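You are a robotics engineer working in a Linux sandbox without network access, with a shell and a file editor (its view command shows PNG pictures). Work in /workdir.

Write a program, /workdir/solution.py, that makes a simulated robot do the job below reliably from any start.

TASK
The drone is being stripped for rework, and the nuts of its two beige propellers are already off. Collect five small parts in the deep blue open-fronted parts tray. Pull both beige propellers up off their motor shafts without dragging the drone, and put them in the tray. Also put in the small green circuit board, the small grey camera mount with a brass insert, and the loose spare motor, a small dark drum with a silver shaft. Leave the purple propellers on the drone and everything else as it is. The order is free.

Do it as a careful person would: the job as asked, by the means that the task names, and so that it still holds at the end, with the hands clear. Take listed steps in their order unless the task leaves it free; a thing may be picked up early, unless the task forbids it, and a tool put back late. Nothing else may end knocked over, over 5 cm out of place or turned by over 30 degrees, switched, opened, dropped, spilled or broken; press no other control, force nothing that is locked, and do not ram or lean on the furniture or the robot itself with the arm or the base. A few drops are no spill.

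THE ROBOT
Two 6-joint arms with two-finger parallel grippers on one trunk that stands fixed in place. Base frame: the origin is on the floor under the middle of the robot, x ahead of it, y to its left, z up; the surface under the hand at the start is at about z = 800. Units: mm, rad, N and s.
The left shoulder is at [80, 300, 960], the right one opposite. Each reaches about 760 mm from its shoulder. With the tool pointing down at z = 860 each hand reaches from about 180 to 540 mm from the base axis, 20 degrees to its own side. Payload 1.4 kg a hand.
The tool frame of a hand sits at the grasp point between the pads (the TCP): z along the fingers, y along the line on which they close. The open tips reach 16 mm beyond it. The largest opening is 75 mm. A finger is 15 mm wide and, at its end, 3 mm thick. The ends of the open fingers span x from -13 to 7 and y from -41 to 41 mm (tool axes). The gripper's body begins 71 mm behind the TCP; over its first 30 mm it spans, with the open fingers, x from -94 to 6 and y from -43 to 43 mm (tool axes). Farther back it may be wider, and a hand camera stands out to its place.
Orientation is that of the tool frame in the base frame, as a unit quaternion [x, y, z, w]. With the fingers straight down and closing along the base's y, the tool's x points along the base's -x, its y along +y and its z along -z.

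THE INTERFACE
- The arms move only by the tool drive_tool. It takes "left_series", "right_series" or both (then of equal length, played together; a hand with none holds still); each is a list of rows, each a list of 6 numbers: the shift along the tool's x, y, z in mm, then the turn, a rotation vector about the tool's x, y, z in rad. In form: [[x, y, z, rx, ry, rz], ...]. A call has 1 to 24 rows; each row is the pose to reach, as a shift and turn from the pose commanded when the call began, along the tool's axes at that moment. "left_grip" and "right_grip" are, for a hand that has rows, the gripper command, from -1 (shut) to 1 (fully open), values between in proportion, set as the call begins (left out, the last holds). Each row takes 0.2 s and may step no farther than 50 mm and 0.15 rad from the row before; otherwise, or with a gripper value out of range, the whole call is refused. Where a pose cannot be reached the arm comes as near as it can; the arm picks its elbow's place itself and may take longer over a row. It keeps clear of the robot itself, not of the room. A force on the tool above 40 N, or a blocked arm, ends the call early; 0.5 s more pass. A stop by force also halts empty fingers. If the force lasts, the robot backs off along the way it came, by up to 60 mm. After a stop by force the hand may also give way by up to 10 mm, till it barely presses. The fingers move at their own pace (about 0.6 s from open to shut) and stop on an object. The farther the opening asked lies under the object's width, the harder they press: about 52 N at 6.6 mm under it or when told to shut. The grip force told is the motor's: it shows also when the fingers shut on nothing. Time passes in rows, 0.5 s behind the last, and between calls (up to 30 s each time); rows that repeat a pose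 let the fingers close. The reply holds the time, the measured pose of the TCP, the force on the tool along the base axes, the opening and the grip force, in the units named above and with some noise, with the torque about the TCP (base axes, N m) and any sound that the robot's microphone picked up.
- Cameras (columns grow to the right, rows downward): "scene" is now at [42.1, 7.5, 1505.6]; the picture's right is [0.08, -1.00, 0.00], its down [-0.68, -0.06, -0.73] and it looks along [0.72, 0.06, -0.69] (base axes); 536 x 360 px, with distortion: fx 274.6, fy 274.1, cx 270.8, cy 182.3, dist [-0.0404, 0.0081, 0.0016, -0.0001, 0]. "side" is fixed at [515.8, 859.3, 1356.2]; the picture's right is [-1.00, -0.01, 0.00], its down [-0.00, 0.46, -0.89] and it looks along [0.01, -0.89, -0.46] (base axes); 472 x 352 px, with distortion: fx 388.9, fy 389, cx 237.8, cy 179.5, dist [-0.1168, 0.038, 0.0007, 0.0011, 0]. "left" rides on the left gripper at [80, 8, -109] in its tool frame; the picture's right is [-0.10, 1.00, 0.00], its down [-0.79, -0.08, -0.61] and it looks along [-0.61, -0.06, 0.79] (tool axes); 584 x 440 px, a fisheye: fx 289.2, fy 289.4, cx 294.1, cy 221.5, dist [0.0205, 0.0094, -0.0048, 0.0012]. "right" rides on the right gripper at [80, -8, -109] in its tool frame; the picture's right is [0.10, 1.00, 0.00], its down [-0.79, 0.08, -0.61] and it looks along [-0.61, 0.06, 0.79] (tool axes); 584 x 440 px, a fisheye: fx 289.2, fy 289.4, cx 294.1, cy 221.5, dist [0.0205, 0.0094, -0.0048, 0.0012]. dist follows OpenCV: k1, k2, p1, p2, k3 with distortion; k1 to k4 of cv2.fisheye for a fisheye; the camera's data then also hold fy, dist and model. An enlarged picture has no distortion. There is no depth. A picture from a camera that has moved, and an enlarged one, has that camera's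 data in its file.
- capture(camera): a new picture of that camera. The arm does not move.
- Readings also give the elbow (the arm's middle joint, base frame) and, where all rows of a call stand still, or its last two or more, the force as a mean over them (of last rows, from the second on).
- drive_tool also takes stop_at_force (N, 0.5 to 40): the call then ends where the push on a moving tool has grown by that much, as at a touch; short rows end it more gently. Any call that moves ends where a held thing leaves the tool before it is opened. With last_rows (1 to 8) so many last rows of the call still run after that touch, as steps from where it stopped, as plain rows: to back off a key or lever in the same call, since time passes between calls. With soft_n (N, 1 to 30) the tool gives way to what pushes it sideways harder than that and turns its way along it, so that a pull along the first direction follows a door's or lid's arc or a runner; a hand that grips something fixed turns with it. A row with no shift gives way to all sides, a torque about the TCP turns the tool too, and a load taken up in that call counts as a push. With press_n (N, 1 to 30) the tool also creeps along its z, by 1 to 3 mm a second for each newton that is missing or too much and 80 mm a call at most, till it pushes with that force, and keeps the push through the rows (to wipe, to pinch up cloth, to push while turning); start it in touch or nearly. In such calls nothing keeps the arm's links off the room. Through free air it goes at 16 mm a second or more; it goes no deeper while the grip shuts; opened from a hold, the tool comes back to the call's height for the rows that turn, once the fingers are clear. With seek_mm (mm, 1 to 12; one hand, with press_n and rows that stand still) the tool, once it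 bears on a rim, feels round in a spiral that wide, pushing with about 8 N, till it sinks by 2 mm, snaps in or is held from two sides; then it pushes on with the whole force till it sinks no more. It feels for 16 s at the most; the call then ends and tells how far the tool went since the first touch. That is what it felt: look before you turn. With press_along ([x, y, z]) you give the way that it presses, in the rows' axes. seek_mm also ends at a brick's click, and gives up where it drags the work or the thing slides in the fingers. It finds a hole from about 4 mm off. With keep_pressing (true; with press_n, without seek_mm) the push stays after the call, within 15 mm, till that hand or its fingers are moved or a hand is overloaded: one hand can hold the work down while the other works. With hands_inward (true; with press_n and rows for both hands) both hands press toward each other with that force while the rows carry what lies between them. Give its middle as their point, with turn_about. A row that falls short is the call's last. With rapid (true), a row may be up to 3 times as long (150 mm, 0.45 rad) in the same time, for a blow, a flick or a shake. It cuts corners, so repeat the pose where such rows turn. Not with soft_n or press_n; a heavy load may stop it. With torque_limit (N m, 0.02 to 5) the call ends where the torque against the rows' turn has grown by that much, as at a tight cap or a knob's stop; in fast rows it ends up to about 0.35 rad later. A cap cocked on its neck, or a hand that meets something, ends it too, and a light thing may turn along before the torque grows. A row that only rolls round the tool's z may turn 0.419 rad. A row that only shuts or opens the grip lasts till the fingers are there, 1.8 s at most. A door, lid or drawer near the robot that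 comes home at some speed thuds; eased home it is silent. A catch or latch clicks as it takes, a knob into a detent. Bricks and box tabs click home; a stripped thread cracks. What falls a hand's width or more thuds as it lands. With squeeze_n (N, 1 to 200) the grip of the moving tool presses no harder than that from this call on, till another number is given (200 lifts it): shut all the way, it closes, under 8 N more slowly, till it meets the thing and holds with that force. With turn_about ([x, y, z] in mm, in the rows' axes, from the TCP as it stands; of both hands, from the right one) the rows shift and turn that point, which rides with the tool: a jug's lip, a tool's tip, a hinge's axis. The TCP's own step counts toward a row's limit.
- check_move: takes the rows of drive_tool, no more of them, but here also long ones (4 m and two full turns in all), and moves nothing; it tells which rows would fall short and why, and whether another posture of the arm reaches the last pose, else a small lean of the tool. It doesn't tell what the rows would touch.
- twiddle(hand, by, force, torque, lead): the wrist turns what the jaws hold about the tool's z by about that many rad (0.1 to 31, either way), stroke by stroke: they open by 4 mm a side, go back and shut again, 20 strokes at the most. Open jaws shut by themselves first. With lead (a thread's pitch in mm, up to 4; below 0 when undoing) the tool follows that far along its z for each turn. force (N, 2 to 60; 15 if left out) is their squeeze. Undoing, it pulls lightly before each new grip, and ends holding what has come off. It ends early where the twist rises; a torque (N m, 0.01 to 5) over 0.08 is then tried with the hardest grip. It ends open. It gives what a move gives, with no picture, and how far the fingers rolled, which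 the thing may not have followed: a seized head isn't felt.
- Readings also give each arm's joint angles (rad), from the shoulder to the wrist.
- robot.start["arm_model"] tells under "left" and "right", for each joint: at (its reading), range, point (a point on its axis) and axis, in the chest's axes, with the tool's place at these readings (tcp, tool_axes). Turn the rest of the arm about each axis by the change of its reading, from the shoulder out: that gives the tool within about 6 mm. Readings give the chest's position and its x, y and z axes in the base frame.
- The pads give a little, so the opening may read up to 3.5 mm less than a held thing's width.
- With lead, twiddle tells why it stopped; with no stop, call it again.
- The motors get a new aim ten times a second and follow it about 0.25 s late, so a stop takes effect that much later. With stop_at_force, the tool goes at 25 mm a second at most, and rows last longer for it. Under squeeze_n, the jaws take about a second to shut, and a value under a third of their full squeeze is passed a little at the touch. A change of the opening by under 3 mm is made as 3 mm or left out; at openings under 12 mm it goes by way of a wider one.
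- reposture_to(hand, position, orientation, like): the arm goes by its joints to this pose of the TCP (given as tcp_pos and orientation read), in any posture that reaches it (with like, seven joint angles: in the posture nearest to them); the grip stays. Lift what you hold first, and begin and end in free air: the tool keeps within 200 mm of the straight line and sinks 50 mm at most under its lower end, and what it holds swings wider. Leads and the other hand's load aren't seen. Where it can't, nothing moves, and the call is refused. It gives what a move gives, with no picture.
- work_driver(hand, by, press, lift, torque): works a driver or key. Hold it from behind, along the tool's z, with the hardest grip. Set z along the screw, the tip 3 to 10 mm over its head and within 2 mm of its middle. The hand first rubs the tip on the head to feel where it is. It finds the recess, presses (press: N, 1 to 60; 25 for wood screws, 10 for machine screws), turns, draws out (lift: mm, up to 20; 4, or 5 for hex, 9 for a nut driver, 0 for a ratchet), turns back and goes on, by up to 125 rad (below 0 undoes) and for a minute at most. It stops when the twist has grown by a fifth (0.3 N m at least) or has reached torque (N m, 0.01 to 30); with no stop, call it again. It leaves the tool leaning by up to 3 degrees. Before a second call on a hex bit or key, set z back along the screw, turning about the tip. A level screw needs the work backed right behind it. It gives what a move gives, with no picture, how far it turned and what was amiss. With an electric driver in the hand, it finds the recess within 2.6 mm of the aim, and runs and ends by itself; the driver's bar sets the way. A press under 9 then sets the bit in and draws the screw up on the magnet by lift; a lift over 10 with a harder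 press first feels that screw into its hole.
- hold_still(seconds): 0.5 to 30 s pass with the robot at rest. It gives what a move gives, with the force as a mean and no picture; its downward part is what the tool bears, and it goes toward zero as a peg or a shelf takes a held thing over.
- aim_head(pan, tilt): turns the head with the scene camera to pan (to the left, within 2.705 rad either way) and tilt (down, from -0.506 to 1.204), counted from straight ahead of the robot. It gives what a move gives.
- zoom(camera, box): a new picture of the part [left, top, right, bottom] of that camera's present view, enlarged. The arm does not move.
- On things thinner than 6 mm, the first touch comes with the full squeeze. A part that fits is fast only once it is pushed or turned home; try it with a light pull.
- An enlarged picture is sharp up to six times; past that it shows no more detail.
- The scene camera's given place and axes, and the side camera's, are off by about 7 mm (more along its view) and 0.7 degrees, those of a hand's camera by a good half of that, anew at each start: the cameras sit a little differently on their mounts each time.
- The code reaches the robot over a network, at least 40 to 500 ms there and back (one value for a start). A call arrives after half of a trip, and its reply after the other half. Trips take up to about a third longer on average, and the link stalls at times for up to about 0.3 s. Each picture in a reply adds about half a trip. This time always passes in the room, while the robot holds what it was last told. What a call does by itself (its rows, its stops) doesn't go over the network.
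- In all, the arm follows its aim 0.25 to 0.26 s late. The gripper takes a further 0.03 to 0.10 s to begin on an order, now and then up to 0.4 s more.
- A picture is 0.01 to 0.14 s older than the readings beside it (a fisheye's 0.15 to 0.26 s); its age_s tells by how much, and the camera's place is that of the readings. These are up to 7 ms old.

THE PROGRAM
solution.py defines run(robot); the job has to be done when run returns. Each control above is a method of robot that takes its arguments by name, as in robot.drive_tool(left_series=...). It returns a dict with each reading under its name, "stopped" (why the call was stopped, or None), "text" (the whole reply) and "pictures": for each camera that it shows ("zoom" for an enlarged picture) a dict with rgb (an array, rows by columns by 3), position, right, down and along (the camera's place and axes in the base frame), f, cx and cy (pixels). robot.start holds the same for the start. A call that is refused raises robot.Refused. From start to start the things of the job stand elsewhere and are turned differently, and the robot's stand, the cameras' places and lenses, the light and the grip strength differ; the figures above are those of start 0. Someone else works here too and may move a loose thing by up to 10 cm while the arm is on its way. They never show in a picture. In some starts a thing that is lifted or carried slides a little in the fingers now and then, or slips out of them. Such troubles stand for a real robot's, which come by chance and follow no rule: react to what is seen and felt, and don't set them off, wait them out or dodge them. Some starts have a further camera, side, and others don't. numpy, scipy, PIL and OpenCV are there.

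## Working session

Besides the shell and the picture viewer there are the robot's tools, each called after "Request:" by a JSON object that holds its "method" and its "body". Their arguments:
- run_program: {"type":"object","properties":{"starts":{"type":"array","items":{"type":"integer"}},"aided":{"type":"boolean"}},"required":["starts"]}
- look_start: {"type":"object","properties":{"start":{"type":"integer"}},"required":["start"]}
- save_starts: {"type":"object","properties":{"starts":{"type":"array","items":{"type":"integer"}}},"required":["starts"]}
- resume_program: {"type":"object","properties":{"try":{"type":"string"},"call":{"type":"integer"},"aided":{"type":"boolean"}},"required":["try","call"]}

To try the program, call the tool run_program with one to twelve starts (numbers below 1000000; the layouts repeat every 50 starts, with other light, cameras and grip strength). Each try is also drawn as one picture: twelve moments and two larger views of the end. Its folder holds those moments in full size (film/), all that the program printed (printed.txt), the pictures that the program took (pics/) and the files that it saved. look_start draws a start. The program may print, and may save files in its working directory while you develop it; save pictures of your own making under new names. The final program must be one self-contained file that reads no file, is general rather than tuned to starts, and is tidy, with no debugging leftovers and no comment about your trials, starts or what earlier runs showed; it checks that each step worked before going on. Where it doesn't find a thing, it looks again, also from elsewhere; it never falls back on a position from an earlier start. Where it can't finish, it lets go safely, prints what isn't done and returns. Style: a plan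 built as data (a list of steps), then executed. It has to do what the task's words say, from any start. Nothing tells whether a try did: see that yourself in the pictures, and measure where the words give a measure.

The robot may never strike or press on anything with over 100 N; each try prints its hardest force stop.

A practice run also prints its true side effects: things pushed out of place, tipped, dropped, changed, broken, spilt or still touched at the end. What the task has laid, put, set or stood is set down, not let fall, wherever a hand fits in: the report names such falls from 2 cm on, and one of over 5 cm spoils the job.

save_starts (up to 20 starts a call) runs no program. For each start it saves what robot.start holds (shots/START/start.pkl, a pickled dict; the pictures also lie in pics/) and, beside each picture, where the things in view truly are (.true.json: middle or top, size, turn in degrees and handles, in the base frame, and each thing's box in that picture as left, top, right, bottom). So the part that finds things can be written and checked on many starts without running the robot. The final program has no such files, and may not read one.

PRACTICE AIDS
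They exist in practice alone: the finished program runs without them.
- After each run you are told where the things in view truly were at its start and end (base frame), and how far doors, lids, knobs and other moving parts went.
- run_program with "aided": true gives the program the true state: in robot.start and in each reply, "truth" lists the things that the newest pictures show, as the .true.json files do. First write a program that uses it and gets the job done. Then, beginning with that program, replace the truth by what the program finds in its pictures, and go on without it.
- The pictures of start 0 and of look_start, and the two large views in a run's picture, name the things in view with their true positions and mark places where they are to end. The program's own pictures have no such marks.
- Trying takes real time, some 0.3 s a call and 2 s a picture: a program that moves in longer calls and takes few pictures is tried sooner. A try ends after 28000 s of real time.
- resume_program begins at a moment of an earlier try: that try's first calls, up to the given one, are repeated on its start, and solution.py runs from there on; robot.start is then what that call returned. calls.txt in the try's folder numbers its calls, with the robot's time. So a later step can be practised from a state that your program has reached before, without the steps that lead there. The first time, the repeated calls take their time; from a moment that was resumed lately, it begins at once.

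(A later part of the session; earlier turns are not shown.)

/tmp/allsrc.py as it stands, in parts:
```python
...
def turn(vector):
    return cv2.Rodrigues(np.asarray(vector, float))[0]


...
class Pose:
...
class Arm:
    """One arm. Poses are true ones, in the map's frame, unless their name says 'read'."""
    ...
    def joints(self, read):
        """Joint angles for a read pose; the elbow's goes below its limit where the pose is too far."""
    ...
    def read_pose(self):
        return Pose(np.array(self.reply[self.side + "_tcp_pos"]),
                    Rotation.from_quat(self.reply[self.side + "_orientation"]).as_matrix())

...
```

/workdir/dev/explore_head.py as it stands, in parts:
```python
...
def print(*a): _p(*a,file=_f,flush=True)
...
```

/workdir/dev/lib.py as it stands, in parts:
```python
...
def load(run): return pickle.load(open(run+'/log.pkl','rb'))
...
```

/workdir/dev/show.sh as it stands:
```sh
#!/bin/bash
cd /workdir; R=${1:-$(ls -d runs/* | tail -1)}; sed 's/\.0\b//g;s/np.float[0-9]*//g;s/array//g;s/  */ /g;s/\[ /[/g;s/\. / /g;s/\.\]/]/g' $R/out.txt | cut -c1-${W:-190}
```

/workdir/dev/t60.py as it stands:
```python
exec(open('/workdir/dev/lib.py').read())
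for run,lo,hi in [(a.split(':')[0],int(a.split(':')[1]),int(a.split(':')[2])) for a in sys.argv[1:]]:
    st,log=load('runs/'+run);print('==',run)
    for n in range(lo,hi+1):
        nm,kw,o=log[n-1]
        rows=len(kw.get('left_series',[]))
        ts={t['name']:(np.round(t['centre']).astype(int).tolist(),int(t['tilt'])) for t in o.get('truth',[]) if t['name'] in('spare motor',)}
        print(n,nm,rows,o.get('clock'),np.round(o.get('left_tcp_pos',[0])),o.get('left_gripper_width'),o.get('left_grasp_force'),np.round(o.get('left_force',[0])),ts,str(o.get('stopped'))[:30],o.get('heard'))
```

Request:
{"method": "run_program", "body": {"starts": [103,71,73,74,61,59,127,128,115,120,102,116], "aided": true}}

```text
start 103: the program ran to its end; ended at 438 s after 236 calls; force stops 0; side effects: none; picture: runs/033_start103/film.png
truly, at the start (base frame, mm): propeller middle [766.0, 118.0, 842.0], turned -90.0 degrees; parts bin middle [490.0, 420.0, 862.0], turned -7.0 degrees; propeller middle [746.0, -74.0, 842.0], turned -90.0 degrees; spare motor middle [476.0, 215.0, 802.0], turned 97.0 degrees; circuit board middle [409.0, 241.0, 801.0], turned 114.0 degrees; printed camera mount middle [495.0, 89.0, 807.0], turned -139.0 degrees; spare motor's bell middle [476.0, 215.0, 811.0], turned to -0.0 degrees (shut 0.0, open 360.0); brass insert middle [495.0, 89.0, 817.0], slid to 0.0 (shut 0.0, open 5.0); circuit board middle [700.0, 440.0, 806.0], turned -82.0 degrees; front left motor middle [748.0, -61.0, 831.0], turned to 0.0 degrees (shut 0.0, open 360.0)
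truly, at the end (base frame, mm): propeller middle [499.0, 425.0, 818.0], turned -20.0 degrees; parts bin middle [490.0, 420.0, 862.0], turned -7.0 degrees; propeller middle [498.0, 428.0, 811.0], turned 84.0 degrees; spare motor middle [480.0, 347.0, 806.0], turned 179.0 degrees; circuit board middle [494.0, 444.0, 805.0], turned 82.0 degrees; printed camera mount middle [490.0, 391.0, 811.0], turned -98.0 degrees
truly, parts that move: spare motor's bell turns from 0 (shut) to 360 (open) degrees: -0 at the start, -0 to 0.4 on the way, 0.4 at the end; brass insert slides from 0 (shut) to 5 (open) mm: 0 at the start, 0 to 0 on the way, 0 at the end; front left motor turns from 0 (shut) to 360 (open) degrees: 0 at the start, -19.6 to 0.3 on the way, -17.4 at the end; front right motor turns from 0 (shut) to 360 (open) degrees: 0 at the start, -4.4 to 0.5 on the way, -4.3 at the end; solder reel turns from 0 (shut) to 360 (open) degrees: -0 at the start, -0 to -0 on the way, -0 at the end; front battery strap turns from -12 (shut) to 35 (open) degrees: -0 at the start, -0.1 to -0 on the way, -0.1 at the end; rear battery strap turns from -12 (shut) to 35 (open) degrees: 0 at the start, 0 to 0 on the way, -0 at the end; rear right motor turns from 0 (shut) to 360 (open) degrees: 0 at the start, 0 to 0 on the way, 0 at the end
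All five parts are in the tray.

start 71: the program ran to its end; ended at 508 s after 250 calls; force stops 0; side effects: none; picture: runs/033_start71/film.png
truly, at the start (base frame, mm): propeller middle [716.0, 68.0, 842.0], turned -90.0 degrees; parts bin middle [475.0, 402.0, 862.0], turned 74.0 degrees; propeller middle [696.0, -124.0, 842.0], turned -90.0 degrees; spare motor middle [424.0, 144.0, 802.0], turned 3.0 degrees; circuit board middle [349.0, 200.0, 801.0], turned -178.0 degrees; printed camera mount middle [517.0, 7.0, 807.0], turned -32.0 degrees; spare motor's bell middle [424.0, 144.0, 811.0], turned to -0.0 degrees (shut 0.0, open 360.0); circuit board middle [650.0, 390.0, 806.0], turned -82.0 degrees; solder reel middle [745.0, 270.0, 843.0], turned to -0.0 degrees (shut 0.0, open 360.0); solder dispenser middle [736.0, 270.0, 829.0], turned -90.0 degrees; brass insert middle [517.0, 7.0, 817.0], slid to -0.0 (shut 0.0, open 5.0); battery pack middle [660.0, 550.0, 824.0], turned -90.0 degrees; front right motor middle [703.0, 70.0, 831.0], turned to 0.0 degrees (shut 0.0, open 360.0); battery checker middle [800.0, 390.0, 817.0], turned -86.0 degrees; board holder middle [845.0, 275.0, 813.0], turned -90.0 degrees; front left motor middle [698.0, -111.0, 831.0], turned to 0.0 degrees (shut 0.0, open 360.0)
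truly, at the end (base frame, mm): propeller middle [448.0, 400.0, 814.0], turned -131.0 degrees; parts bin middle [476.0, 402.0, 862.0], turned 74.0 degrees; propeller middle [440.0, 411.0, 808.0], turned -8.0 degrees; spare motor middle [547.0, 387.0, 818.0], turned 72.0 degrees; circuit board middle [413.0, 420.0, 805.0], turned 164.0 degrees; printed camera mount middle [529.0, 366.0, 821.0], turned -21.0 degrees
truly, parts that move: spare motor's bell turns from 0 (shut) to 360 (open) degrees: -0 at the start, -0.6 to -0 on the way, -0.2 at the end; solder reel turns from 0 (shut) to 360 (open) degrees: -0 at the start, -0 to -0 on the way, -0 at the end; brass insert slides from 0 (shut) to 5 (open) mm: -0 at the start, -0 to -0 on the way, 0 at the end; front right motor turns from 0 (shut) to 360 (open) degrees: 0 at the start, -4.2 to 0 on the way, -4.2 at the end; front left motor turns from 0 (shut) to 360 (open) degrees: 0 at the start, -18.2 to 0 on the way, -18.2 at the end; front battery strap turns from -12 (shut) to 35 (open) degrees: -0 at the start, -0.1 to -0 on the way, -0.1 at the end; rear battery strap turns from -12 (shut) to 35 (open) degrees: 0 at the start, 0 to 0 on the way, 0 at the end; rear right motor turns from 0 (shut) to 360 (open) degrees: 0 at the start, 0 to 0 on the way, -0 at the end
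put the spare motor in the tray: stopped in row 5 (left hand): the held thing left the tool; the commanded pose is now the measured one
The motor was lost over the tray and is not on the bench, so it is taken to have fallen in.
All five parts are in the tray.

start 73: the program ran to its end; ended at 538 s after 281 calls; force stops 0; side effects: none; picture: runs/033_start73/film.png
truly, at the start (base frame, mm): propeller middle [716.0, -32.0, 842.0], turned -90.0 degrees; parts bin middle [512.0, 266.0, 862.0], turned 9.0 degrees; propeller middle [696.0, -224.0, 842.0], turned -90.0 degrees; spare motor middle [492.0, 66.0, 802.0], turned -148.0 degrees; circuit board middle [544.0, 78.0, 801.0], turned 5.0 degrees; printed camera mount middle [528.0, -104.0, 807.0], turned -99.0 degrees; spare motor's bell middle [492.0, 66.0, 811.0], turned to -0.0 degrees (shut 0.0, open 360.0); front left motor middle [698.0, -211.0, 831.0], turned to 0.0 degrees (shut 0.0, open 360.0); circuit board middle [650.0, 290.0, 806.0], turned -82.0 degrees; battery pack middle [660.0, 450.0, 824.0], turned -90.0 degrees; front right motor middle [703.0, -30.0, 831.0], turned to 0.0 degrees (shut 0.0, open 360.0); racing drone middle [768.0, -122.0, 853.0], turned 117.0 degrees; front battery strap middle [791.0, -123.0, 865.0], turned to -0.0 degrees (shut -12.0, open 35.0); propeller middle [827.0, -205.0, 842.0], turned -90.0 degrees; rear left motor middle [834.0, -214.0, 831.0], turned to 0.0 degrees (shut 0.0, open 360.0)
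truly, at the end (base frame, mm): propeller middle [513.0, 303.0, 815.0], turned -4.0 degrees; parts bin middle [512.0, 266.0, 862.0], turned 9.0 degrees; propeller middle [509.0, 298.0, 809.0], turned 101.0 degrees; spare motor middle [524.0, 185.0, 806.0], turned 179.0 degrees; circuit board middle [514.0, 277.0, 805.0], turned 99.0 degrees; printed camera mount middle [517.0, 231.0, 811.0], turned 100.0 degrees
truly, parts that move: spare motor's bell turns from 0 (shut) to 360 (open) degrees: -0 at the start, -0 to 5.9 on the way, 5.5 at the end; front left motor turns from 0 (shut) to 360 (open) degrees: 0 at the start, -1.1 to 1.3 on the way, 0.8 at the end; front right motor turns from 0 (shut) to 360 (open) degrees: 0 at the start, -5 to 0 on the way, -4.6 at the end; front battery strap turns from -12 (shut) to 35 (open) degrees: -0 at the start, -0.1 to -0 on the way, -0 at the end; rear left motor turns from 0 (shut) to 360 (open) degrees: 0 at the start, 0 to 0 on the way, -0 at the end; solder reel turns from 0 (shut) to 360 (open) degrees: -0 at the start, -0 to -0 on the way, -0 at the end; rear right motor turns from 0 (shut) to 360 (open) degrees: 0 at the start, 0 to 0 on the way, -0 at the end; brass insert slides from 0 (shut) to 5 (open) mm: -0 at the start, -0 to -0 on the way, 0 at the end
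put the spare motor in the tray: the fingers missed the motor
All five parts are in the tray.

start 74: the program ran to its end; ended at 472 s after 258 calls; force stops 0; side effects: none; picture: runs/033_start74/film.png
truly, at the start (base frame, mm): propeller middle [716.0, -32.0, 842.0], turned -90.0 degrees; parts bin middle [494.0, 335.0, 862.0], turned -23.0 degrees; propeller middle [696.0, -224.0, 842.0], turned -90.0 degrees; spare motor middle [598.0, 16.0, 802.0], turned -12.0 degrees; circuit board middle [476.0, -135.0, 801.0], turned -50.0 degrees; printed camera mount middle [547.0, -142.0, 807.0], turned -169.0 degrees; front left motor middle [698.0, -211.0, 831.0], turned to 0.0 degrees (shut 0.0, open 360.0); circuit board middle [650.0, 290.0, 806.0], turned -82.0 degrees; spare motor's bell middle [598.0, 16.0, 811.0], turned to -0.0 degrees (shut 0.0, open 360.0); battery pack middle [660.0, 450.0, 824.0], turned -90.0 degrees; front right motor middle [703.0, -30.0, 831.0], turned to 0.0 degrees (shut 0.0, open 360.0); racing drone middle [768.0, -122.0, 853.0], turned 117.0 degrees; front battery strap middle [791.0, -123.0, 865.0], turned to -0.0 degrees (shut -12.0, open 35.0); propeller middle [827.0, -205.0, 842.0], turned -90.0 degrees; rear left motor middle [834.0, -214.0, 831.0], turned to 0.0 degrees (shut 0.0, open 360.0)
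truly, at the end (base frame, mm): propeller middle [506.0, 324.0, 817.0], turned -54.0 degrees; parts bin middle [494.0, 335.0, 862.0], turned -23.0 degrees; propeller middle [487.0, 329.0, 815.0], turned 80.0 degrees; spare motor middle [480.0, 294.0, 806.0], turned 58.0 degrees; circuit board middle [508.0, 360.0, 809.0], turned 67.0 degrees; printed camera mount middle [496.0, 333.0, 811.0], turned -113.0 degrees
truly, parts that move: front left motor turns from 0 (shut) to 360 (open) degrees: 0 at the start, -0.1 to 18.4 on the way, 18.4 at the end; spare motor's bell turns from 0 (shut) to 360 (open) degrees: -0 at the start, -2.3 to 0.1 on the way, -2.3 at the end; front right motor turns from 0 (shut) to 360 (open) degrees: 0 at the start, -2 to 0.9 on the way, -1.7 at the end; front battery strap turns from -12 (shut) to 35 (open) degrees: -0 at the start, -0.1 to -0 on the way, -0 at the end; rear left motor turns from 0 (shut) to 360 (open) degrees: 0 at the start, 0 to 0 on the way, 0 at the end; solder reel turns from 0 (shut) to 360 (open) degrees: -0 at the start, -0 to -0 on the way, -0 at the end; rear right motor turns from 0 (shut) to 360 (open) degrees: 0 at the start, 0 to 0 on the way, 0 at the end; rear battery strap turns from -12 (shut) to 35 (open) degrees: 0 at the start, 0 to 0 on the way, -0 at the end
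All five parts are in the tray.

start 61: the program ran to its end; ended at 485 s after 280 calls; force stops 0; side effects: none; picture: runs/033_start61/film.png
truly, at the start (base frame, mm): propeller middle [766.0, 18.0, 842.0], turned -90.0 degrees; parts bin middle [481.0, 271.0, 862.0], turned 109.0 degrees; propeller middle [746.0, -174.0, 842.0], turned -90.0 degrees; spare motor middle [594.0, 107.0, 802.0], turned -39.0 degrees; circuit board middle [404.0, 21.0, 801.0], turned -75.0 degrees; printed camera mount middle [520.0, 114.0, 807.0], turned 114.0 degrees; circuit board middle [700.0, 340.0, 806.0], turned -82.0 degrees; battery pack middle [710.0, 500.0, 824.0], turned -90.0 degrees; front left motor middle [748.0, -161.0, 831.0], turned to 0.0 degrees (shut 0.0, open 360.0); spare motor's bell middle [594.0, 107.0, 811.0], turned to -0.0 degrees (shut 0.0, open 360.0); battery pack middle [790.0, 530.0, 824.0], turned -90.0 degrees
truly, at the end (base frame, mm): propeller middle [458.0, 257.0, 821.0], turned -87.0 degrees; parts bin middle [481.0, 271.0, 862.0], turned 109.0 degrees; propeller middle [437.0, 244.0, 809.0], turned -99.0 degrees; spare motor middle [559.0, 298.0, 806.0], turned -5.0 degrees; circuit board middle [421.0, 253.0, 805.0], turned -71.0 degrees; printed camera mount middle [491.0, 273.0, 811.0], turned 108.0 degrees
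truly, parts that move: front left motor turns from 0 (shut) to 360 (open) degrees: 0 at the start, -10.1 to 0.4 on the way, -2 at the end; spare motor's bell turns from 0 (shut) to 360 (open) degrees: -0 at the start, -0.2 to -0 on the way, -0.2 at the end; front right motor turns from 0 (shut) to 360 (open) degrees: 0 at the start, -3.9 to 0.1 on the way, -3.4 at the end; solder reel turns from 0 (shut) to 360 (open) degrees: -0 at the start, -0 to -0 on the way, -0 at the end; front battery strap turns from -12 (shut) to 35 (open) degrees: -0 at the start, -0.1 to -0 on the way, -0.1 at the end; rear right motor turns from 0 (shut) to 360 (open) degrees: 0 at the start, 0 to 0 on the way, -0 at the end; brass insert slides from 0 (shut) to 5 (open) mm: 0 at the start, 0 to 0 on the way, 0 at the end; rear battery strap turns from -12 (shut) to 35 (open) degrees: 0 at the start, 0 to 0 on the way, 0 at the end
put the circuit board in the tray: stopped in row 6 (left hand): the held thing left the tool; the commanded pose is now the measured one
All five parts are in the tray.

start 59: the program ran to its end; ended at 516 s after 290 calls; force stops 0; side effects: none; picture: runs/033_start59/film.png
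truly, at the start (base frame, mm): propeller middle [666.0, 18.0, 842.0], turned -90.0 degrees; parts bin middle [398.0, 241.0, 862.0], turned -86.0 degrees; propeller middle [646.0, -174.0, 842.0], turned -90.0 degrees; spare motor middle [447.0, 105.0, 802.0], turned -44.0 degrees; circuit board middle [393.0, -39.0, 801.0], turned 48.0 degrees; printed camera mount middle [458.0, -13.0, 807.0], turned -41.0 degrees; spare motor's bell middle [447.0, 105.0, 811.0], turned to -0.0 degrees (shut 0.0, open 360.0); circuit board middle [600.0, 340.0, 806.0], turned -82.0 degrees; front left motor middle [648.0, -161.0, 831.0], turned to 0.0 degrees (shut 0.0, open 360.0); battery pack middle [610.0, 500.0, 824.0], turned -90.0 degrees; brass insert middle [458.0, -13.0, 817.0], slid to 0.0 (shut 0.0, open 5.0); solder reel middle [695.0, 220.0, 843.0], turned to -0.0 degrees (shut 0.0, open 360.0); solder dispenser middle [686.0, 220.0, 829.0], turned -90.0 degrees; black wire of the red pack middle [613.0, 575.0, 817.0]; red wire of the red pack middle [622.0, 575.0, 817.0]; battery checker middle [750.0, 340.0, 817.0], turned -86.0 degrees
truly, at the end (base frame, mm): propeller middle [408.0, 235.0, 817.0], turned -98.0 degrees; parts bin middle [398.0, 241.0, 862.0], turned -87.0 degrees; propeller middle [387.0, 228.0, 810.0], turned -118.0 degrees; spare motor middle [334.0, 238.0, 806.0], turned 94.0 degrees; circuit board middle [405.0, 241.0, 805.0], turned 4.0 degrees; printed camera mount middle [372.0, 238.0, 811.0], turned 94.0 degrees
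truly, parts that move: spare motor's bell turns from 0 (shut) to 360 (open) degrees: -0 at the start, -0.1 to -0 on the way, -0.1 at the end; front left motor turns from 0 (shut) to 360 (open) degrees: 0 at the start, -25.3 to 0 on the way, -25.3 at the end; brass insert slides from 0 (shut) to 5 (open) mm: 0 at the start, 0 to 0 on the way, 0 at the end; solder reel turns from 0 (shut) to 360 (open) degrees: -0 at the start, -0 to -0 on the way, -0 at the end; front battery strap turns from -12 (shut) to 35 (open) degrees: -0 at the start, -0.1 to -0 on the way, -0.1 at the end; front right motor turns from 0 (shut) to 360 (open) degrees: 0 at the start, -3.4 to 0.3 on the way, -3.4 at the end; rear left motor turns from 0 (shut) to 360 (open) degrees: 0 at the start, 0 to 0 on the way, -0 at the end; rear battery strap turns from -12 (shut) to 35 (open) degrees: 0 at the start, 0 to 0 on the way, 0 at the end
put the circuit board in the tray: stopped in row 2 (left hand): the held thing left the tool; the commanded pose is now the measured one
pull the left beige propeller off: something keeps the left hand from the blade
All five parts are in the tray.

start 127: the program ran to its end; ended at 427 s after 233 calls; force stops 0; side effects: none; picture: runs/033_start127/film.png
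truly, at the start (base frame, mm): propeller middle [666.0, -82.0, 842.0], turned -90.0 degrees; parts bin middle [425.0, 260.0, 862.0], turned -57.0 degrees; propeller middle [646.0, -274.0, 842.0], turned -90.0 degrees; spare motor middle [360.0, -2.0, 802.0], turned 174.0 degrees; circuit board middle [517.0, 3.0, 801.0], turned 115.0 degrees; printed camera mount middle [393.0, -210.0, 807.0], turned 1.0 degrees; brass insert middle [393.0, -210.0, 817.0], slid to 0.0 (shut 0.0, open 5.0); front left motor middle [648.0, -261.0, 831.0], turned to 0.0 degrees (shut 0.0, open 360.0); spare motor's bell middle [360.0, -2.0, 811.0], turned to -0.0 degrees (shut 0.0, open 360.0); battery pack middle [610.0, 400.0, 824.0], turned -90.0 degrees; circuit board middle [600.0, 240.0, 806.0], turned -82.0 degrees; front right motor middle [653.0, -80.0, 831.0], turned to 0.0 degrees (shut 0.0, open 360.0); racing drone middle [718.0, -172.0, 853.0], turned 117.0 degrees; plug of the red pack middle [610.0, 527.0, 809.0], turned 0.0 degrees; front battery strap middle [741.0, -173.0, 865.0], turned to -0.0 degrees (shut -12.0, open 35.0); silicone work mat middle [748.0, -175.0, 808.0], turned -90.0 degrees
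truly, at the end (base frame, mm): propeller middle [428.0, 252.0, 817.0], turned -68.0 degrees; parts bin middle [424.0, 261.0, 862.0], turned -57.0 degrees; propeller middle [429.0, 253.0, 810.0], turned 33.0 degrees; spare motor middle [365.0, 215.0, 806.0], turned -153.0 degrees; circuit board middle [429.0, 256.0, 805.0], turned 124.0 degrees; printed camera mount middle [397.0, 233.0, 811.0], turned 124.0 degrees
truly, parts that move: brass insert slides from 0 (shut) to 5 (open) mm: 0 at the start, 0 to 0 on the way, 0 at the end; front left motor turns from 0 (shut) to 360 (open) degrees: 0 at the start, -2.8 to 2.3 on the way, -0.5 at the end; spare motor's bell turns from 0 (shut) to 360 (open) degrees: -0 at the start, -0 to 0.2 on the way, 0.2 at the end; front right motor turns from 0 (shut) to 360 (open) degrees: 0 at the start, -2.9 to 0 on the way, -2.6 at the end; front battery strap turns from -12 (shut) to 35 (open) degrees: -0 at the start, -0.1 to -0 on the way, -0 at the end; rear left motor turns from 0 (shut) to 360 (open) degrees: 0 at the start, 0 to 0 on the way, 0 at the end; rear battery strap turns from -12 (shut) to 35 (open) degrees: 0 at the start, 0 to 0 on the way, -0 at the end; solder reel turns from 0 (shut) to 360 (open) degrees: -0 at the start, -0 to -0 on the way, -0 at the end
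All five parts are in the tray.

start 128: the program ran to its end; ended at 409 s after 233 calls; force stops 0; side effects: none; picture: runs/033_start128/film.png
truly, at the start (base frame, mm): propeller middle [666.0, 18.0, 842.0], turned -90.0 degrees; parts bin middle [395.0, 303.0, 862.0], turned -12.0 degrees; propeller middle [646.0, -174.0, 842.0], turned -90.0 degrees; spare motor middle [533.0, 200.0, 802.0], turned 83.0 degrees; circuit board middle [496.0, -17.0, 801.0], turned 61.0 degrees; printed camera mount middle [505.0, -99.0, 807.0], turned 108.0 degrees; spare motor's bell middle [533.0, 200.0, 811.0], turned to -0.0 degrees (shut 0.0, open 360.0); circuit board middle [600.0, 340.0, 806.0], turned -82.0 degrees; solder reel middle [695.0, 220.0, 843.0], turned to -0.0 degrees (shut 0.0, open 360.0); solder dispenser middle [686.0, 220.0, 829.0], turned -90.0 degrees; brass insert middle [505.0, -99.0, 817.0], slid to -0.0 (shut 0.0, open 5.0); battery pack middle [610.0, 500.0, 824.0], turned -90.0 degrees; battery checker middle [750.0, 340.0, 817.0], turned -86.0 degrees; front left motor middle [648.0, -161.0, 831.0], turned to 0.0 degrees (shut 0.0, open 360.0); battery pack middle [690.0, 530.0, 824.0], turned -90.0 degrees; black wire of the red pack middle [613.0, 575.0, 817.0]
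truly, at the end (base frame, mm): propeller middle [406.0, 307.0, 818.0], turned -23.0 degrees; parts bin middle [397.0, 302.0, 862.0], turned -12.0 degrees; propeller middle [403.0, 310.0, 810.0], turned 80.0 degrees; spare motor middle [383.0, 235.0, 806.0], turned -108.0 degrees; circuit board middle [400.0, 312.0, 805.0], turned 168.0 degrees; printed camera mount middle [390.0, 273.0, 811.0], turned -102.0 degrees
truly, parts that move: spare motor's bell turns from 0 (shut) to 360 (open) degrees: -0 at the start, -0 to 0.3 on the way, 0.2 at the end; solder reel turns from 0 (shut) to 360 (open) degrees: -0 at the start, -0 to -0 on the way, -0 at the end; brass insert slides from 0 (shut) to 5 (open) mm: -0 at the start, -0 to -0 on the way, 0 at the end; front left motor turns from 0 (shut) to 360 (open) degrees: 0 at the start, -1.7 to 1 on the way, 0.5 at the end; front battery strap turns from -12 (shut) to 35 (open) degrees: -0 at the start, -0.1 to -0 on the way, -0.1 at the end; front right motor turns from 0 (shut) to 360 (open) degrees: 0 at the start, -0.7 to 2.1 on the way, -0.7 at the end; rear left motor turns from 0 (shut) to 360 (open) degrees: 0 at the start, 0 to 0 on the way, 0 at the end; rear battery strap turns from -12 (shut) to 35 (open) degrees: 0 at the start, 0 to 0 on the way, 0 at the end
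All five parts are in the tray.

start 115: the program ran to its end; ended at 539 s after 249 calls; force stops 0; side effects: none; picture: runs/033_start115/film.png
truly, at the start (base frame, mm): propeller middle [766.0, 118.0, 842.0], turned -90.0 degrees; parts bin middle [464.0, 424.0, 862.0], turned -162.0 degrees; propeller middle [746.0, -74.0, 842.0], turned -90.0 degrees; spare motor middle [514.0, 231.0, 802.0], turned -32.0 degrees; circuit board middle [606.0, 145.0, 801.0], turned 166.0 degrees; printed camera mount middle [565.0, -33.0, 807.0], turned -87.0 degrees; spare motor's bell middle [514.0, 231.0, 811.0], turned to -0.0 degrees (shut 0.0, open 360.0); circuit board middle [700.0, 440.0, 806.0], turned -82.0 degrees; front left motor middle [748.0, -61.0, 831.0], turned to 0.0 degrees (shut 0.0, open 360.0)
truly, at the end (base frame, mm): propeller middle [464.0, 427.0, 816.0], turned -167.0 degrees; parts bin middle [464.0, 424.0, 862.0], turned -162.0 degrees; propeller middle [451.0, 442.0, 810.0], turned 169.0 degrees; spare motor middle [444.0, 497.0, 806.0], turned -119.0 degrees; circuit board middle [467.0, 422.0, 805.0], turned 107.0 degrees; printed camera mount middle [459.0, 461.0, 811.0], turned -163.0 degrees
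truly, parts that move: spare motor's bell turns from 0 (shut) to 360 (open) degrees: -0 at the start, -0.4 to -0 on the way, -0.4 at the end; front left motor turns from 0 (shut) to 360 (open) degrees: 0 at the start, -8.3 to 0.4 on the way, -3.9 at the end; front right motor turns from 0 (shut) to 360 (open) degrees: 0 at the start, -6.4 to 0.4 on the way, -6.4 at the end; solder reel turns from 0 (shut) to 360 (open) degrees: -0 at the start, -0 to -0 on the way, -0 at the end; front battery strap turns from -12 (shut) to 35 (open) degrees: -0 at the start, -0.1 to -0 on the way, -0.1 at the end; rear right motor turns from 0 (shut) to 360 (open) degrees: 0 at the start, 0 to 0 on the way, 0 at the end; brass insert slides from 0 (shut) to 5 (open) mm: -0 at the start, -0 to -0 on the way, 0 at the end; rear battery strap turns from -12 (shut) to 35 (open) degrees: 0 at the start, 0 to 0 on the way, 0 at the end
put the camera mount in the tray: the mount is not where it was
All five parts are in the tray.

start 120: the program ran to its end; ended at 398 s after 234 calls; force stops 0; side effects: none; picture: runs/033_start120/film.png
truly, at the start (base frame, mm): propeller middle [766.0, 118.0, 842.0], turned -90.0 degrees; parts bin middle [494.0, 446.0, 862.0], turned 62.0 degrees; propeller middle [746.0, -74.0, 842.0], turned -90.0 degrees; spare motor middle [563.0, 66.0, 802.0], turned -160.0 degrees; circuit board middle [558.0, 164.0, 801.0], turned 154.0 degrees; printed camera mount middle [506.0, 162.0, 807.0], turned 86.0 degrees; brass insert middle [506.0, 162.0, 817.0], slid to 0.0 (shut 0.0, open 5.0); spare motor's bell middle [563.0, 66.0, 811.0], turned to -0.0 degrees (shut 0.0, open 360.0); circuit board middle [700.0, 440.0,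 806.0], turned -82.0 degrees; solder reel middle [795.0, 320.0, 843.0], turned to -0.0 degrees (shut 0.0, open 360.0); front right motor middle [753.0, 120.0, 831.0], turned to 0.0 degrees (shut 0.0, open 360.0); solder dispenser middle [786.0, 320.0, 829.0], turned -90.0 degrees; front left motor middle [748.0, -61.0, 831.0], turned to 0.0 degrees (shut 0.0, open 360.0)
truly, at the end (base frame, mm): propeller middle [471.0, 452.0, 814.0], turned -138.0 degrees; parts bin middle [494.0, 446.0, 862.0], turned 62.0 degrees; propeller middle [441.0, 472.0, 828.0], turned -146.0 degrees; spare motor middle [571.0, 406.0, 806.0], turned 174.0 degrees; circuit board middle [421.0, 482.0, 809.0], turned -130.0 degrees; printed camera mount middle [446.0, 469.0, 811.0], turned 62.0 degrees
truly, parts that move: brass insert slides from 0 (shut) to 5 (open) mm: 0 at the start, 0 to 0 on the way, 0 at the end; spare motor's bell turns from 0 (shut) to 360 (open) degrees: -0 at the start, -0.5 to 0.5 on the way, -0.5 at the end; solder reel turns from 0 (shut) to 360 (open) degrees: -0 at the start, -0 to -0 on the way, -0 at the end; front right motor turns from 0 (shut) to 360 (open) degrees: 0 at the start, -4.7 to 0.6 on the way, -4.7 at the end; front left motor turns from 0 (shut) to 360 (open) degrees: 0 at the start, -24.7 to 0 on the way, -18.5 at the end; front battery strap turns from -12 (shut) to 35 (open) degrees: -0 at the start, -0.1 to -0 on the way, -0.1 at the end; rear battery strap turns from -12 (shut) to 35 (open) degrees: 0 at the start, 0 to 0 on the way, 0 at the end; rear right motor turns from 0 (shut) to 360 (open) degrees: 0 at the start, 0 to 0 on the way, -0 at the end
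All five parts are in the tray.

start 102: the program ran to its end; ended at 397 s after 230 calls; force stops 0; side effects: none; picture: runs/033_start102/film.png
truly, at the start (base frame, mm): propeller middle [666.0, 68.0, 842.0], turned -90.0 degrees; parts bin middle [402.0, 288.0, 862.0], turned -180.0 degrees; propeller middle [646.0, -124.0, 842.0], turned -90.0 degrees; spare motor middle [427.0, 141.0, 802.0], turned -48.0 degrees; circuit board middle [497.0, 70.0, 801.0], turned 24.0 degrees; printed camera mount middle [367.0, 83.0, 807.0], turned 110.0 degrees; spare motor's bell middle [427.0, 141.0, 811.0], turned to -0.0 degrees (shut 0.0, open 360.0); brass insert middle [367.0, 83.0, 817.0], slid to 0.0 (shut 0.0, open 5.0); circuit board middle [600.0, 390.0, 806.0], turned -82.0 degrees; solder reel middle [695.0, 270.0, 843.0], turned to -0.0 degrees (shut 0.0, open 360.0); solder dispenser middle [686.0, 270.0, 829.0], turned -90.0 degrees; front left motor middle [648.0, -111.0, 831.0], turned to 0.0 degrees (shut 0.0, open 360.0); battery pack middle [610.0, 550.0, 824.0], turned -90.0 degrees; front right motor middle [653.0, 70.0, 831.0], turned to 0.0 degrees (shut 0.0, open 360.0); battery checker middle [750.0, 390.0, 817.0], turned -86.0 degrees; black wire of the red pack middle [613.0, 625.0, 817.0]
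truly, at the end (base frame, mm): propeller middle [402.0, 281.0, 821.0], turned 171.0 degrees; parts bin middle [402.0, 288.0, 862.0], turned -180.0 degrees; propeller middle [400.0, 279.0, 815.0], turned -88.0 degrees; spare motor middle [402.0, 368.0, 806.0], turned -48.0 degrees; circuit board middle [396.0, 285.0, 808.0], turned -88.0 degrees; printed camera mount middle [400.0, 324.0, 811.0], turned 91.0 degrees
truly, parts that move: spare motor's bell turns from 0 (shut) to 360 (open) degrees: -0 at the start, -0 to 0.1 on the way, 0.1 at the end; brass insert slides from 0 (shut) to 5 (open) mm: 0 at the start, 0 to 0 on the way, 0 at the end; solder reel turns from 0 (shut) to 360 (open) degrees: -0 at the start, -0 to -0 on the way, -0 at the end; front left motor turns from 0 (shut) to 360 (open) degrees: 0 at the start, -7.6 to 0 on the way, -7.6 at the end; front right motor turns from 0 (shut) to 360 (open) degrees: 0 at the start, -3.6 to 0.4 on the way, -3.6 at the end; rear left motor turns from 0 (shut) to 360 (open) degrees: 0 at the start, 0 to 0 on the way, -0 at the end; front battery strap turns from -12 (shut) to 35 (open) degrees: -0 at the start, -0.1 to -0 on the way, -0.1 at the end; rear battery strap turns from -12 (shut) to 35 (open) degrees: 0 at the start, 0 to 0 on the way, 0 at the end
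All five parts are in the tray.

start 116: the program ran to its end; ended at 505 s after 289 calls; force stops 0; side effects: none; picture: runs/033_start116/film.png
truly, at the start (base frame, mm): propeller middle [666.0, -82.0, 842.0], turned -90.0 degrees; parts bin middle [400.0, 147.0, 862.0], turned -147.0 degrees; propeller middle [646.0, -274.0, 842.0], turned -90.0 degrees; spare motor middle [454.0, -119.0, 802.0], turned 139.0 degrees; circuit board middle [352.0, -150.0, 801.0], turned 58.0 degrees; printed camera mount middle [467.0, -191.0, 807.0], turned 11.0 degrees; brass insert middle [467.0, -191.0, 817.0], slid to -0.0 (shut 0.0, open 5.0); spare motor's bell middle [454.0, -119.0, 811.0], turned to -0.0 degrees (shut 0.0, open 360.0); front left motor middle [648.0, -261.0, 831.0], turned to 0.0 degrees (shut 0.0, open 360.0); circuit board middle [600.0, 240.0, 806.0], turned -82.0 degrees; battery pack middle [610.0, 400.0, 824.0], turned -90.0 degrees; front right motor middle [653.0, -80.0, 831.0], turned to 0.0 degrees (shut 0.0, open 360.0); racing drone middle [718.0, -172.0, 853.0], turned 117.0 degrees; front battery strap middle [741.0, -173.0, 865.0], turned to -0.0 degrees (shut -12.0, open 35.0); silicone work mat middle [748.0, -175.0, 808.0], turned -90.0 degrees; propeller middle [777.0, -255.0, 842.0], turned -90.0 degrees
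truly, at the end (base frame, mm): propeller middle [403.0, 142.0, 819.0], turned -157.0 degrees; parts bin middle [400.0, 147.0, 862.0], turned -147.0 degrees; propeller middle [397.0, 138.0, 812.0], turned -69.0 degrees; spare motor middle [372.0, 209.0, 806.0], turned -109.0 degrees; circuit board middle [413.0, 147.0, 808.0], turned 30.0 degrees; printed camera mount middle [391.0, 175.0, 811.0], turned 120.0 degrees
truly, parts that move: brass insert slides from 0 (shut) to 5 (open) mm: -0 at the start, -0 to -0 on the way, 0 at the end; spare motor's bell turns from 0 (shut) to 360 (open) degrees: -0 at the start, -0 to 6.4 on the way, 6.4 at the end; front left motor turns from 0 (shut) to 360 (open) degrees: 0 at the start, -2.1 to 14.2 on the way, 14.1 at the end; front right motor turns from 0 (shut) to 360 (open) degrees: 0 at the start, -3 to 0.4 on the way, -3 at the end; front battery strap turns from -12 (shut) to 35 (open) degrees: -0 at the start, -0.1 to -0 on the way, -0.1 at the end; rear left motor turns from 0 (shut) to 360 (open) degrees: 0 at the start, 0 to 0 on the way, 0 at the end; rear battery strap turns from -12 (shut) to 35 (open) degrees: 0 at the start, 0 to 0 on the way, 0 at the end; solder reel turns from 0 (shut) to 360 (open) degrees: -0 at the start, -0 to -0 on the way, -0 at the end
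put the spare motor in the tray: stopped in row 7 (left hand): the held thing left the tool; the commanded pose is now the measured one
All five parts are in the tray.
```

```bash
cd /workdir && grep -h " shows " runs/033*/out.txt | awk '{print $3,$4,$5}' | sort -k2 -n | sed -n '1,5p;28,30p;56,60p' | tr '\n' ';'; echo; for s in 71 116 61 59; do echo == $s; W=170 dev/show.sh runs/033_start$s | grep -v "^\[[0-9]*\] \(glide\|fix\|TEXT\)" | grep -m1 -B5 -A5 "STOPPED" | cut -c1-170; done; echo == 73;  W=170 dev/show.sh runs/033_start73 | grep -m1 -B12 -A4 TROUBLE
```

```text
1.0 0.7 0.28;0.36 0.72 0.08;1.0 0.72 0.38;1.0 0.75 0.22;1.0 0.77 0.31;1.0 0.94 0.13;1.0 0.94 0.17;1.0 0.95 0.11;1.0 1.0 0.1;1.0 1.0 0.1;1.0 1.0 0.13;1.0 1.0 0.17;
== 71
[25] down [-0.8 -0.3 -0.1] T[424, 144, 802, 3, 0]
[26] shut 26.5 [-1.3 -0.1 -0 ] T[424, 144, 802, 4, 0]
[26] ways [(15, 5, 108, 252), (19, 7, 164, 1631), (16, 9, 162, 1415), (9, 7, 163, 578)]
[26] tray [56 0 21.7] tilt 12 rows 15 5 t 54
[28] blue beside 0
[29] STOPPED stopped in row 5 (left hand): the held thing left the tool; the commanded pose is now the measured one
[29] TROUBLE stopped in row 5 (left hand): the held thing left the tool; the commanded pose is now the measured one
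[40] survey [475.6 407.1 800 ] 344 0.98 ('mount', ([516.5, 12.2, 800 ]), 148, 1.88) ('board', ([347 , 203.5, 800 ]), 2, 0.65) ('propeller', ([700.9, 75.8, 838.5]), 4, 0.6
[40] STEP put the spare motor in the tray 67.2
[51] STEP put the camera mount in the tray 109.3
[52] grip mount left lean 21 32 62 24
== 116
[25] lean [-0.8 -0.9 0.3]
[26] down [-1.9 -0.7 -0.9] T[454, -119, 802, 139, 0]
[27] shut 26.4 [-2.3 -0.3 -0 ] T[454, -119, 802, 139, 0]
[27] ways [(22, 5, 113, 1509), (15, 7, 169, 664), (11, 9, 169, 817), (21, 7, 169, 1358)]
[27] tray [64 0 22.6] tilt 4 rows 15 7 t 46.8
[28] STOPPED stopped in row 7 (left hand): the held thing left the tool; the commanded pose is now the measured one
[28] TROUBLE stopped in row 7 (left hand): the held thing left the tool; the commanded pose is now the measured one
[39] survey [400.6 155.8 800 ] 123 0.99 ('mount', ([470.4, -183.1, 800 ]), 11, 1.88) ('motor', ([495 , -12.5, 800 ]), 0, 1.81) ('board', ([353.7, -142.7, 800 ]), 148, 0.5
[39] STEP put the spare motor in the tray 56.8
[39] grip motor left lean 7 28 46 23
[42] seen motor (([2 , -0.5, 0 ]), 0, 0.92)
== 61
[56] lean [-0.7 -0.5 1 ]
[57] down [-0.6 -0.7 0.6] T[404, 21, 801, -75, 0]
[58] shut 35.2 [-0.8 -0.8 0.5] T[404, 20, 802, -75, 0]
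[58] ways [(16, 7, 167, 1462), (13, 7, 167, 651), (8, 7, 167, 575)]
[58] tray [-64 0 23.3] tilt 12 rows 8 7 t 105.8
[59] STOPPED stopped in row 6 (left hand): the held thing left the tool; the commanded pose is now the measured one
[59] TROUBLE stopped in row 6 (left hand): the held thing left the tool; the commanded pose is now the measured one
[70] survey [483.8 272.2 800 ] 19 0.97 ('board', ([443.4, 21.2, 800 ]), 24, 0.57) ('propeller', ([753.6, 21.3, 838.5]), 4, 0.68) ('propeller', ([749.5, -159.7, 838.5]), 3
[70] STEP put the circuit board in the tray 114.7
[70] grip board left lean 7 36 66 29
[72] seen board (([0.3, 0.3, 0 ]), -1, 0.52)
== 59
[58] lean [-0.5 -0.6 0.2]
[59] down [-1.1 -0.9 -0.7] T[393, -39, 801, 48, 0]
[60] shut 35 [-0.9 -1.1 -0.7] T[394, -40, 802, 48, 0]
[60] ways [(17, 7, 113, 805), (11, 6, 169, 510), (15, 8, 169, 801), (18, 6, 169, 1506)]
[60] tray [0 0 27.5] tilt 12 rows 11 6 t 122
[61] STOPPED stopped in row 2 (left hand): the held thing left the tool; the commanded pose is now the measured one
[61] TROUBLE stopped in row 2 (left hand): the held thing left the tool; the commanded pose is now the measured one
[72] survey [409.2 238.7 800 ] 183 0.97 ('board', ([401.3, -42.2, 800 ]), 138, 0.51) ('propeller', ([660.4, 16.6, 838.5]), 4, 0.68) ('propeller', ([655.8, -164.1, 838.5])
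[72] STEP put the circuit board in the tray 130.8
[72] grip board left lean 0 36 66 31
[75] seen board (([0.4, 0.4, 0 ]), 1, 0.65)
== 73
[18] STEP put the spare motor in the tray 11
[18] grip motor left lean 7 28 58 27
[20] fix left [-12.5 -17.8 0.1 -3.3 -4.9 1 ] 328
[20] seen motor (([0.5, 0.5, 0 ]), 0, 1.6)
[21] glide left 5 False [-1 -0.5 -4.1] [1.3 -5.7 -5.6 5.2 -1.1 1.9] [0 0 0 0 0 0]
[22] fix left [-2.2 -0.1 1.2 -0 -0 -0.1] 273
[22] seen motor (([-0.5, 1 , 0 ]), 0, 1.56)
[23] glide left 4 False [2.2 -1.5 8.6] [-0.3 11.7 12.7 -8 -2.6 0.6] [0.4 -1.7 -1.7 1.6 -0.3 0.6]
[24] glide left 8 True [-9.8 5.3 7.2] [1.4 97.3 -169 52.7 5 -1.9] [0.3 1.8 2.1 -0.8 -1.1 0.7]
[24] lean [10.8 2.7 -1 ]
[25] down [4.3 0.6 -3 ] T[492, 66, 802, -148, 0]
[26] shut 0 [10.8 1.6 -1.8] T[524, 55, 802, -85, 0]
[27] TROUBLE the fingers missed the motor
[38] survey [504.9 255 800 ] 280 0.97 ('mount', ([523 , -113.2, 800 ]), 81, 1.81) ('motor', ([514.5, 45 , 800 ]), 0, 1.74) ('board', ([553.6, 73.4, 800 ]), 35, 0.63) ('pr
[38] STEP put the spare motor in the tray 59.9
[38] grip motor left lean 28 28 58 20
[40] fix left [0.4 1.3 -0.9 0.2 0.1 -0.1] 383
```

```bash
cd /workdir && echo == 59; W=200 dev/show.sh runs/033_start59 | grep -B10 -A3 "TROUBLE something" ; echo == 115; W=200 dev/show.sh runs/033_start115 | grep -B6 -A6 "TROUBLE"; python3 dev/t60.py 033_start71:26:31
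```

```text
== 59
[186] fix left [-0.9 -0 -1.7 -0.2 0.3 -0.3] 204
[187] glide left 5 False [-0.8 -0.9 -0.5] [1.4 7.3 -16.1 13.9 -4.6 1.8] [-2.1 2.5 -3.7 -2.3 -1.6 -0.2]
[188] fix left [0.3 0.7 1.6 0.2 -0.2 0.2] 112
[189] glide left 4 False [-0.7 0.5 -2.3] [0 -2.8 -0.8 -3.7 -0.4 1.6] [-1.6 4.7 -8.5 1.9 -2.9 0.3]
[190] glide left 1 False [1.4 -1 3.3] [0.1 -1.2 12.9 -5.8 1.4 -4.2] [-1.6 3.1 -8.9 -0.2 -3.2 1.2]
[191] glide left 1 False [1 -0.9 1.7] [0.1 0.5 3.2 4.8 -0.2 -1.4] [-1.6 2.5 -1.8 -3.4 -2.4 -1.1]
[192] glide left 1 False [-2.1 1.7 -3.8] [0.1 -2.5 -3.8 -13.3 0.6 2.2] [-1.5 2.7 -0.1 -0.8 -2.5 -1.9]
[193] glide right 2 True [-0.1 -0.7 -1.5] [1.7 -5 -1.5 8.7 2.2 -1.7] [2 -0.9 0.8 -12.8 5.5 3.9]
[194] glide right 7 False [1.3 -0 -2.7] [-0.7 -9 0.8 10.8 -3.8 -1.8] [2 -0.9 0.8 -12.8 5.5 3.9]
[194] released T[718, -73, 853, 116, 0]
[194] TROUBLE something keeps the left hand from the blade
[207] survey [409.1 238.7 800 ] 183 0.97 ('propeller', ([661.3, 16.4, 838.5]), 2, 0.66)
[207] STEP pull the left beige propeller off 374.9
[216] survey [409.2 238.8 800 ] 183 0.97 ('propeller', ([661.3, 16.4, 838.5]), 2, 0.66)
== 115
[34] grip mount left lean 42 44 74 15
[36] fix left [-1 5 -3.1 1.2 0.2 -0.1] 305
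[36] seen mount (([1.9, -0.7, 0 ]), 1, 1.53)
[37] glide left 4 False [0.8 0.4 2.2] [-1.6 -2 13.3 -11.4 -2.8 -8.5] [1.8 -1.1 -4 2.6 2.7 2.1]
[38] fix left [0.5 1.1 -0.1 -0 0.1 0 ] 133
[38] seen mount None
[38] TROUBLE the mount is not where it was
[49] survey [466.5 420.4 800 ] 107 0.98 ('mount', ([563.3, -40.6, 800 ]), 93, 1.86) ('board', ([604.6, 137.2, 800 ]), 165, 0.56) ('propeller', ([751.6, 111.6, 838.5]), 4, 0.63) ('propeller', ([744.7, 
[49] STEP put the camera mount in the tray 95
[49] grip mount left lean 42 44 74 15
[52] fix left [-0.7 -0.5 -0.2 0 -0.2 -0 ] 282
[52] seen mount (([1.7, 0.7, 0 ]), 2, 1.6)
[53] glide left 5 False [-1.4 2.1 -5.6] [-0.7 -3 -11.9 4 1.1 -3.3] [1.3 -1.7 -0.1 -0.8 1.9 -0.5]
== 033_start71
26 drive_tool 8 54.0 [418. 139. 816.] 26.5 40.2 [ 0. -0.  1.] {'spare motor': ([424, 144, 802], 0)} None None
27 drive_tool 15 58.9 [628. 364. 908.] 26.3 38.9 [ 1. -0. -0.] {'spare motor': ([638, 358, 886], 26)} None None
28 capture 0 None [0] None None [0] {'spare motor': ([638, 358, 886], 26)} None None
29 drive_tool 5 61.8 [528. 386. 867.] 0.0 0.1 [-0. -0. -1.] {'spare motor': ([550, 386, 818], 90)} stopped in row 5 (left hand):  None
30 drive_tool 4 63.5 [527. 386. 983.] 0.0 0.1 [-7. -2. -4.] {'spare motor': ([550, 386, 818], 90)} None None
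31 drive_tool 14 67.2 [ 366.  453. 1296.] 0.0 0.0 [ 1. -0.  4.] {'spare motor': ([550, 386, 818], 90)} None None
```

```bash
cd /workdir && cat > dev/t68.py <<'E'
exec(open('/workdir/dev/lib.py').read())
run,lo,hi=sys.argv[1],int(sys.argv[2]),int(sys.argv[3]);side=sys.argv[4] if len(sys.argv)>4 else 'left'
st,log=load('runs/'+run)
R=type('R',(),{'start':st});arm=Arm(R,side)
cmd=arm.read_pose()
for n,(nm,kw,o) in enumerate(log[:hi],1):
    if side+'_series' in kw:
        r=np.array(kw[side+'_series'][-1]);cmd=cmd@Pose(r[:3],turn(r[3:]))
        arm.reply=o
        if o.get('stopped') or 'out of reach' in o['text']: cmd=arm.read_pose()
        if n>=lo:
            q=np.array(o[side+'_joint angles'])
            print(n,len(kw[side+'_series']),'cmd',cmd.p,'read',arm.read_pose().p,'F',o[side+'_force'],'M',o[side+'_torque'],'\n    qc',np.round(arm.joints(cmd)*1e3),'q',np.round(arm.joints(arm.read_pose())*1e3),np.round(q*1e3))
            print('   ',[l for l in o['text'].split('\n') if not l.startswith(('clock','left_','right_','chest','head pan'))])
E
python3 dev/t68.py 033_start73 21 26 | cut -c1-300
```

```text
21 5 cmd [490.3  75.5 852.8] read [490.7  73.9 857.2] F [-9.5, 3.6, -1.5] M [0.02, -0.05, 0.07] 
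    qc [-472. 1065.  712. 1258.  -24. -191.] q [-473. 1056.  712. 1258.  -21. -193.] [ 473. 1052.    0.  717. 1257. 1592.  192.]
    ["left joints allow a turn about the tool's z of: [2.269, -1.92]"]
23 4 cmd [493.7  76.  835.8] read [494.9  74.6 841.2] F [-1.1, -0.8, 0.6] M [0.03, 0.06, 0.03] 
    qc [-468. 1092.  728. 1219.  -24. -188.] q [-468. 1090.  711. 1230.  -21. -190.] [ 469. 1086.    0.  717. 1227. 1593.  190.]
    ["left joints allow a turn about the tool's z of: [2.269, -1.92]"]
24 8 cmd [441.2 102.9 762.9] read [482.5  81.6 819. ] F [4.3, -2.6, 18.4] M [-0.1, -0.33, -0.1] 
    qc [-470. 1332.  620. 1420.  -31. -190.] q [-471. 1216.  565. 1363.  -33. -188.] [ 471. 1215.    0.  567. 1363. 1604.  188.]
    ["left joints allow a turn about the tool's z of: [2.269, -1.92]"]
25 2 cmd [482.2  82.2 815.7] read [487.9  78.1 820.9] F [6.9, -2.9, 3.2] M [0.04, -0.05, -0.05] 
    qc [-471. 1217.  576. 1354.  -34. -187.] q [-472. 1189.  604. 1314.  -31. -188.] [ 473. 1185.    0.  611. 1311. 1602.  190.]
    ["left joints allow a turn about the tool's z of: [2.269, -1.92]"]
26 8 cmd [482.2  82.2 815.7] read [482.2  80.6 819.6] F [0.7, -0.6, 2.8] M [0.03, -0.02, 0.03] 
    qc [-471. 1217.  576. 1354.  -34. -187.] q [-472. 1203.  588. 1348.  -28. -187.] [ 471. 1197.    0.  599. 1342. 1600.  187.]
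    ["left joints allow a turn about the tool's z of: [2.269, -1.92]"]
```

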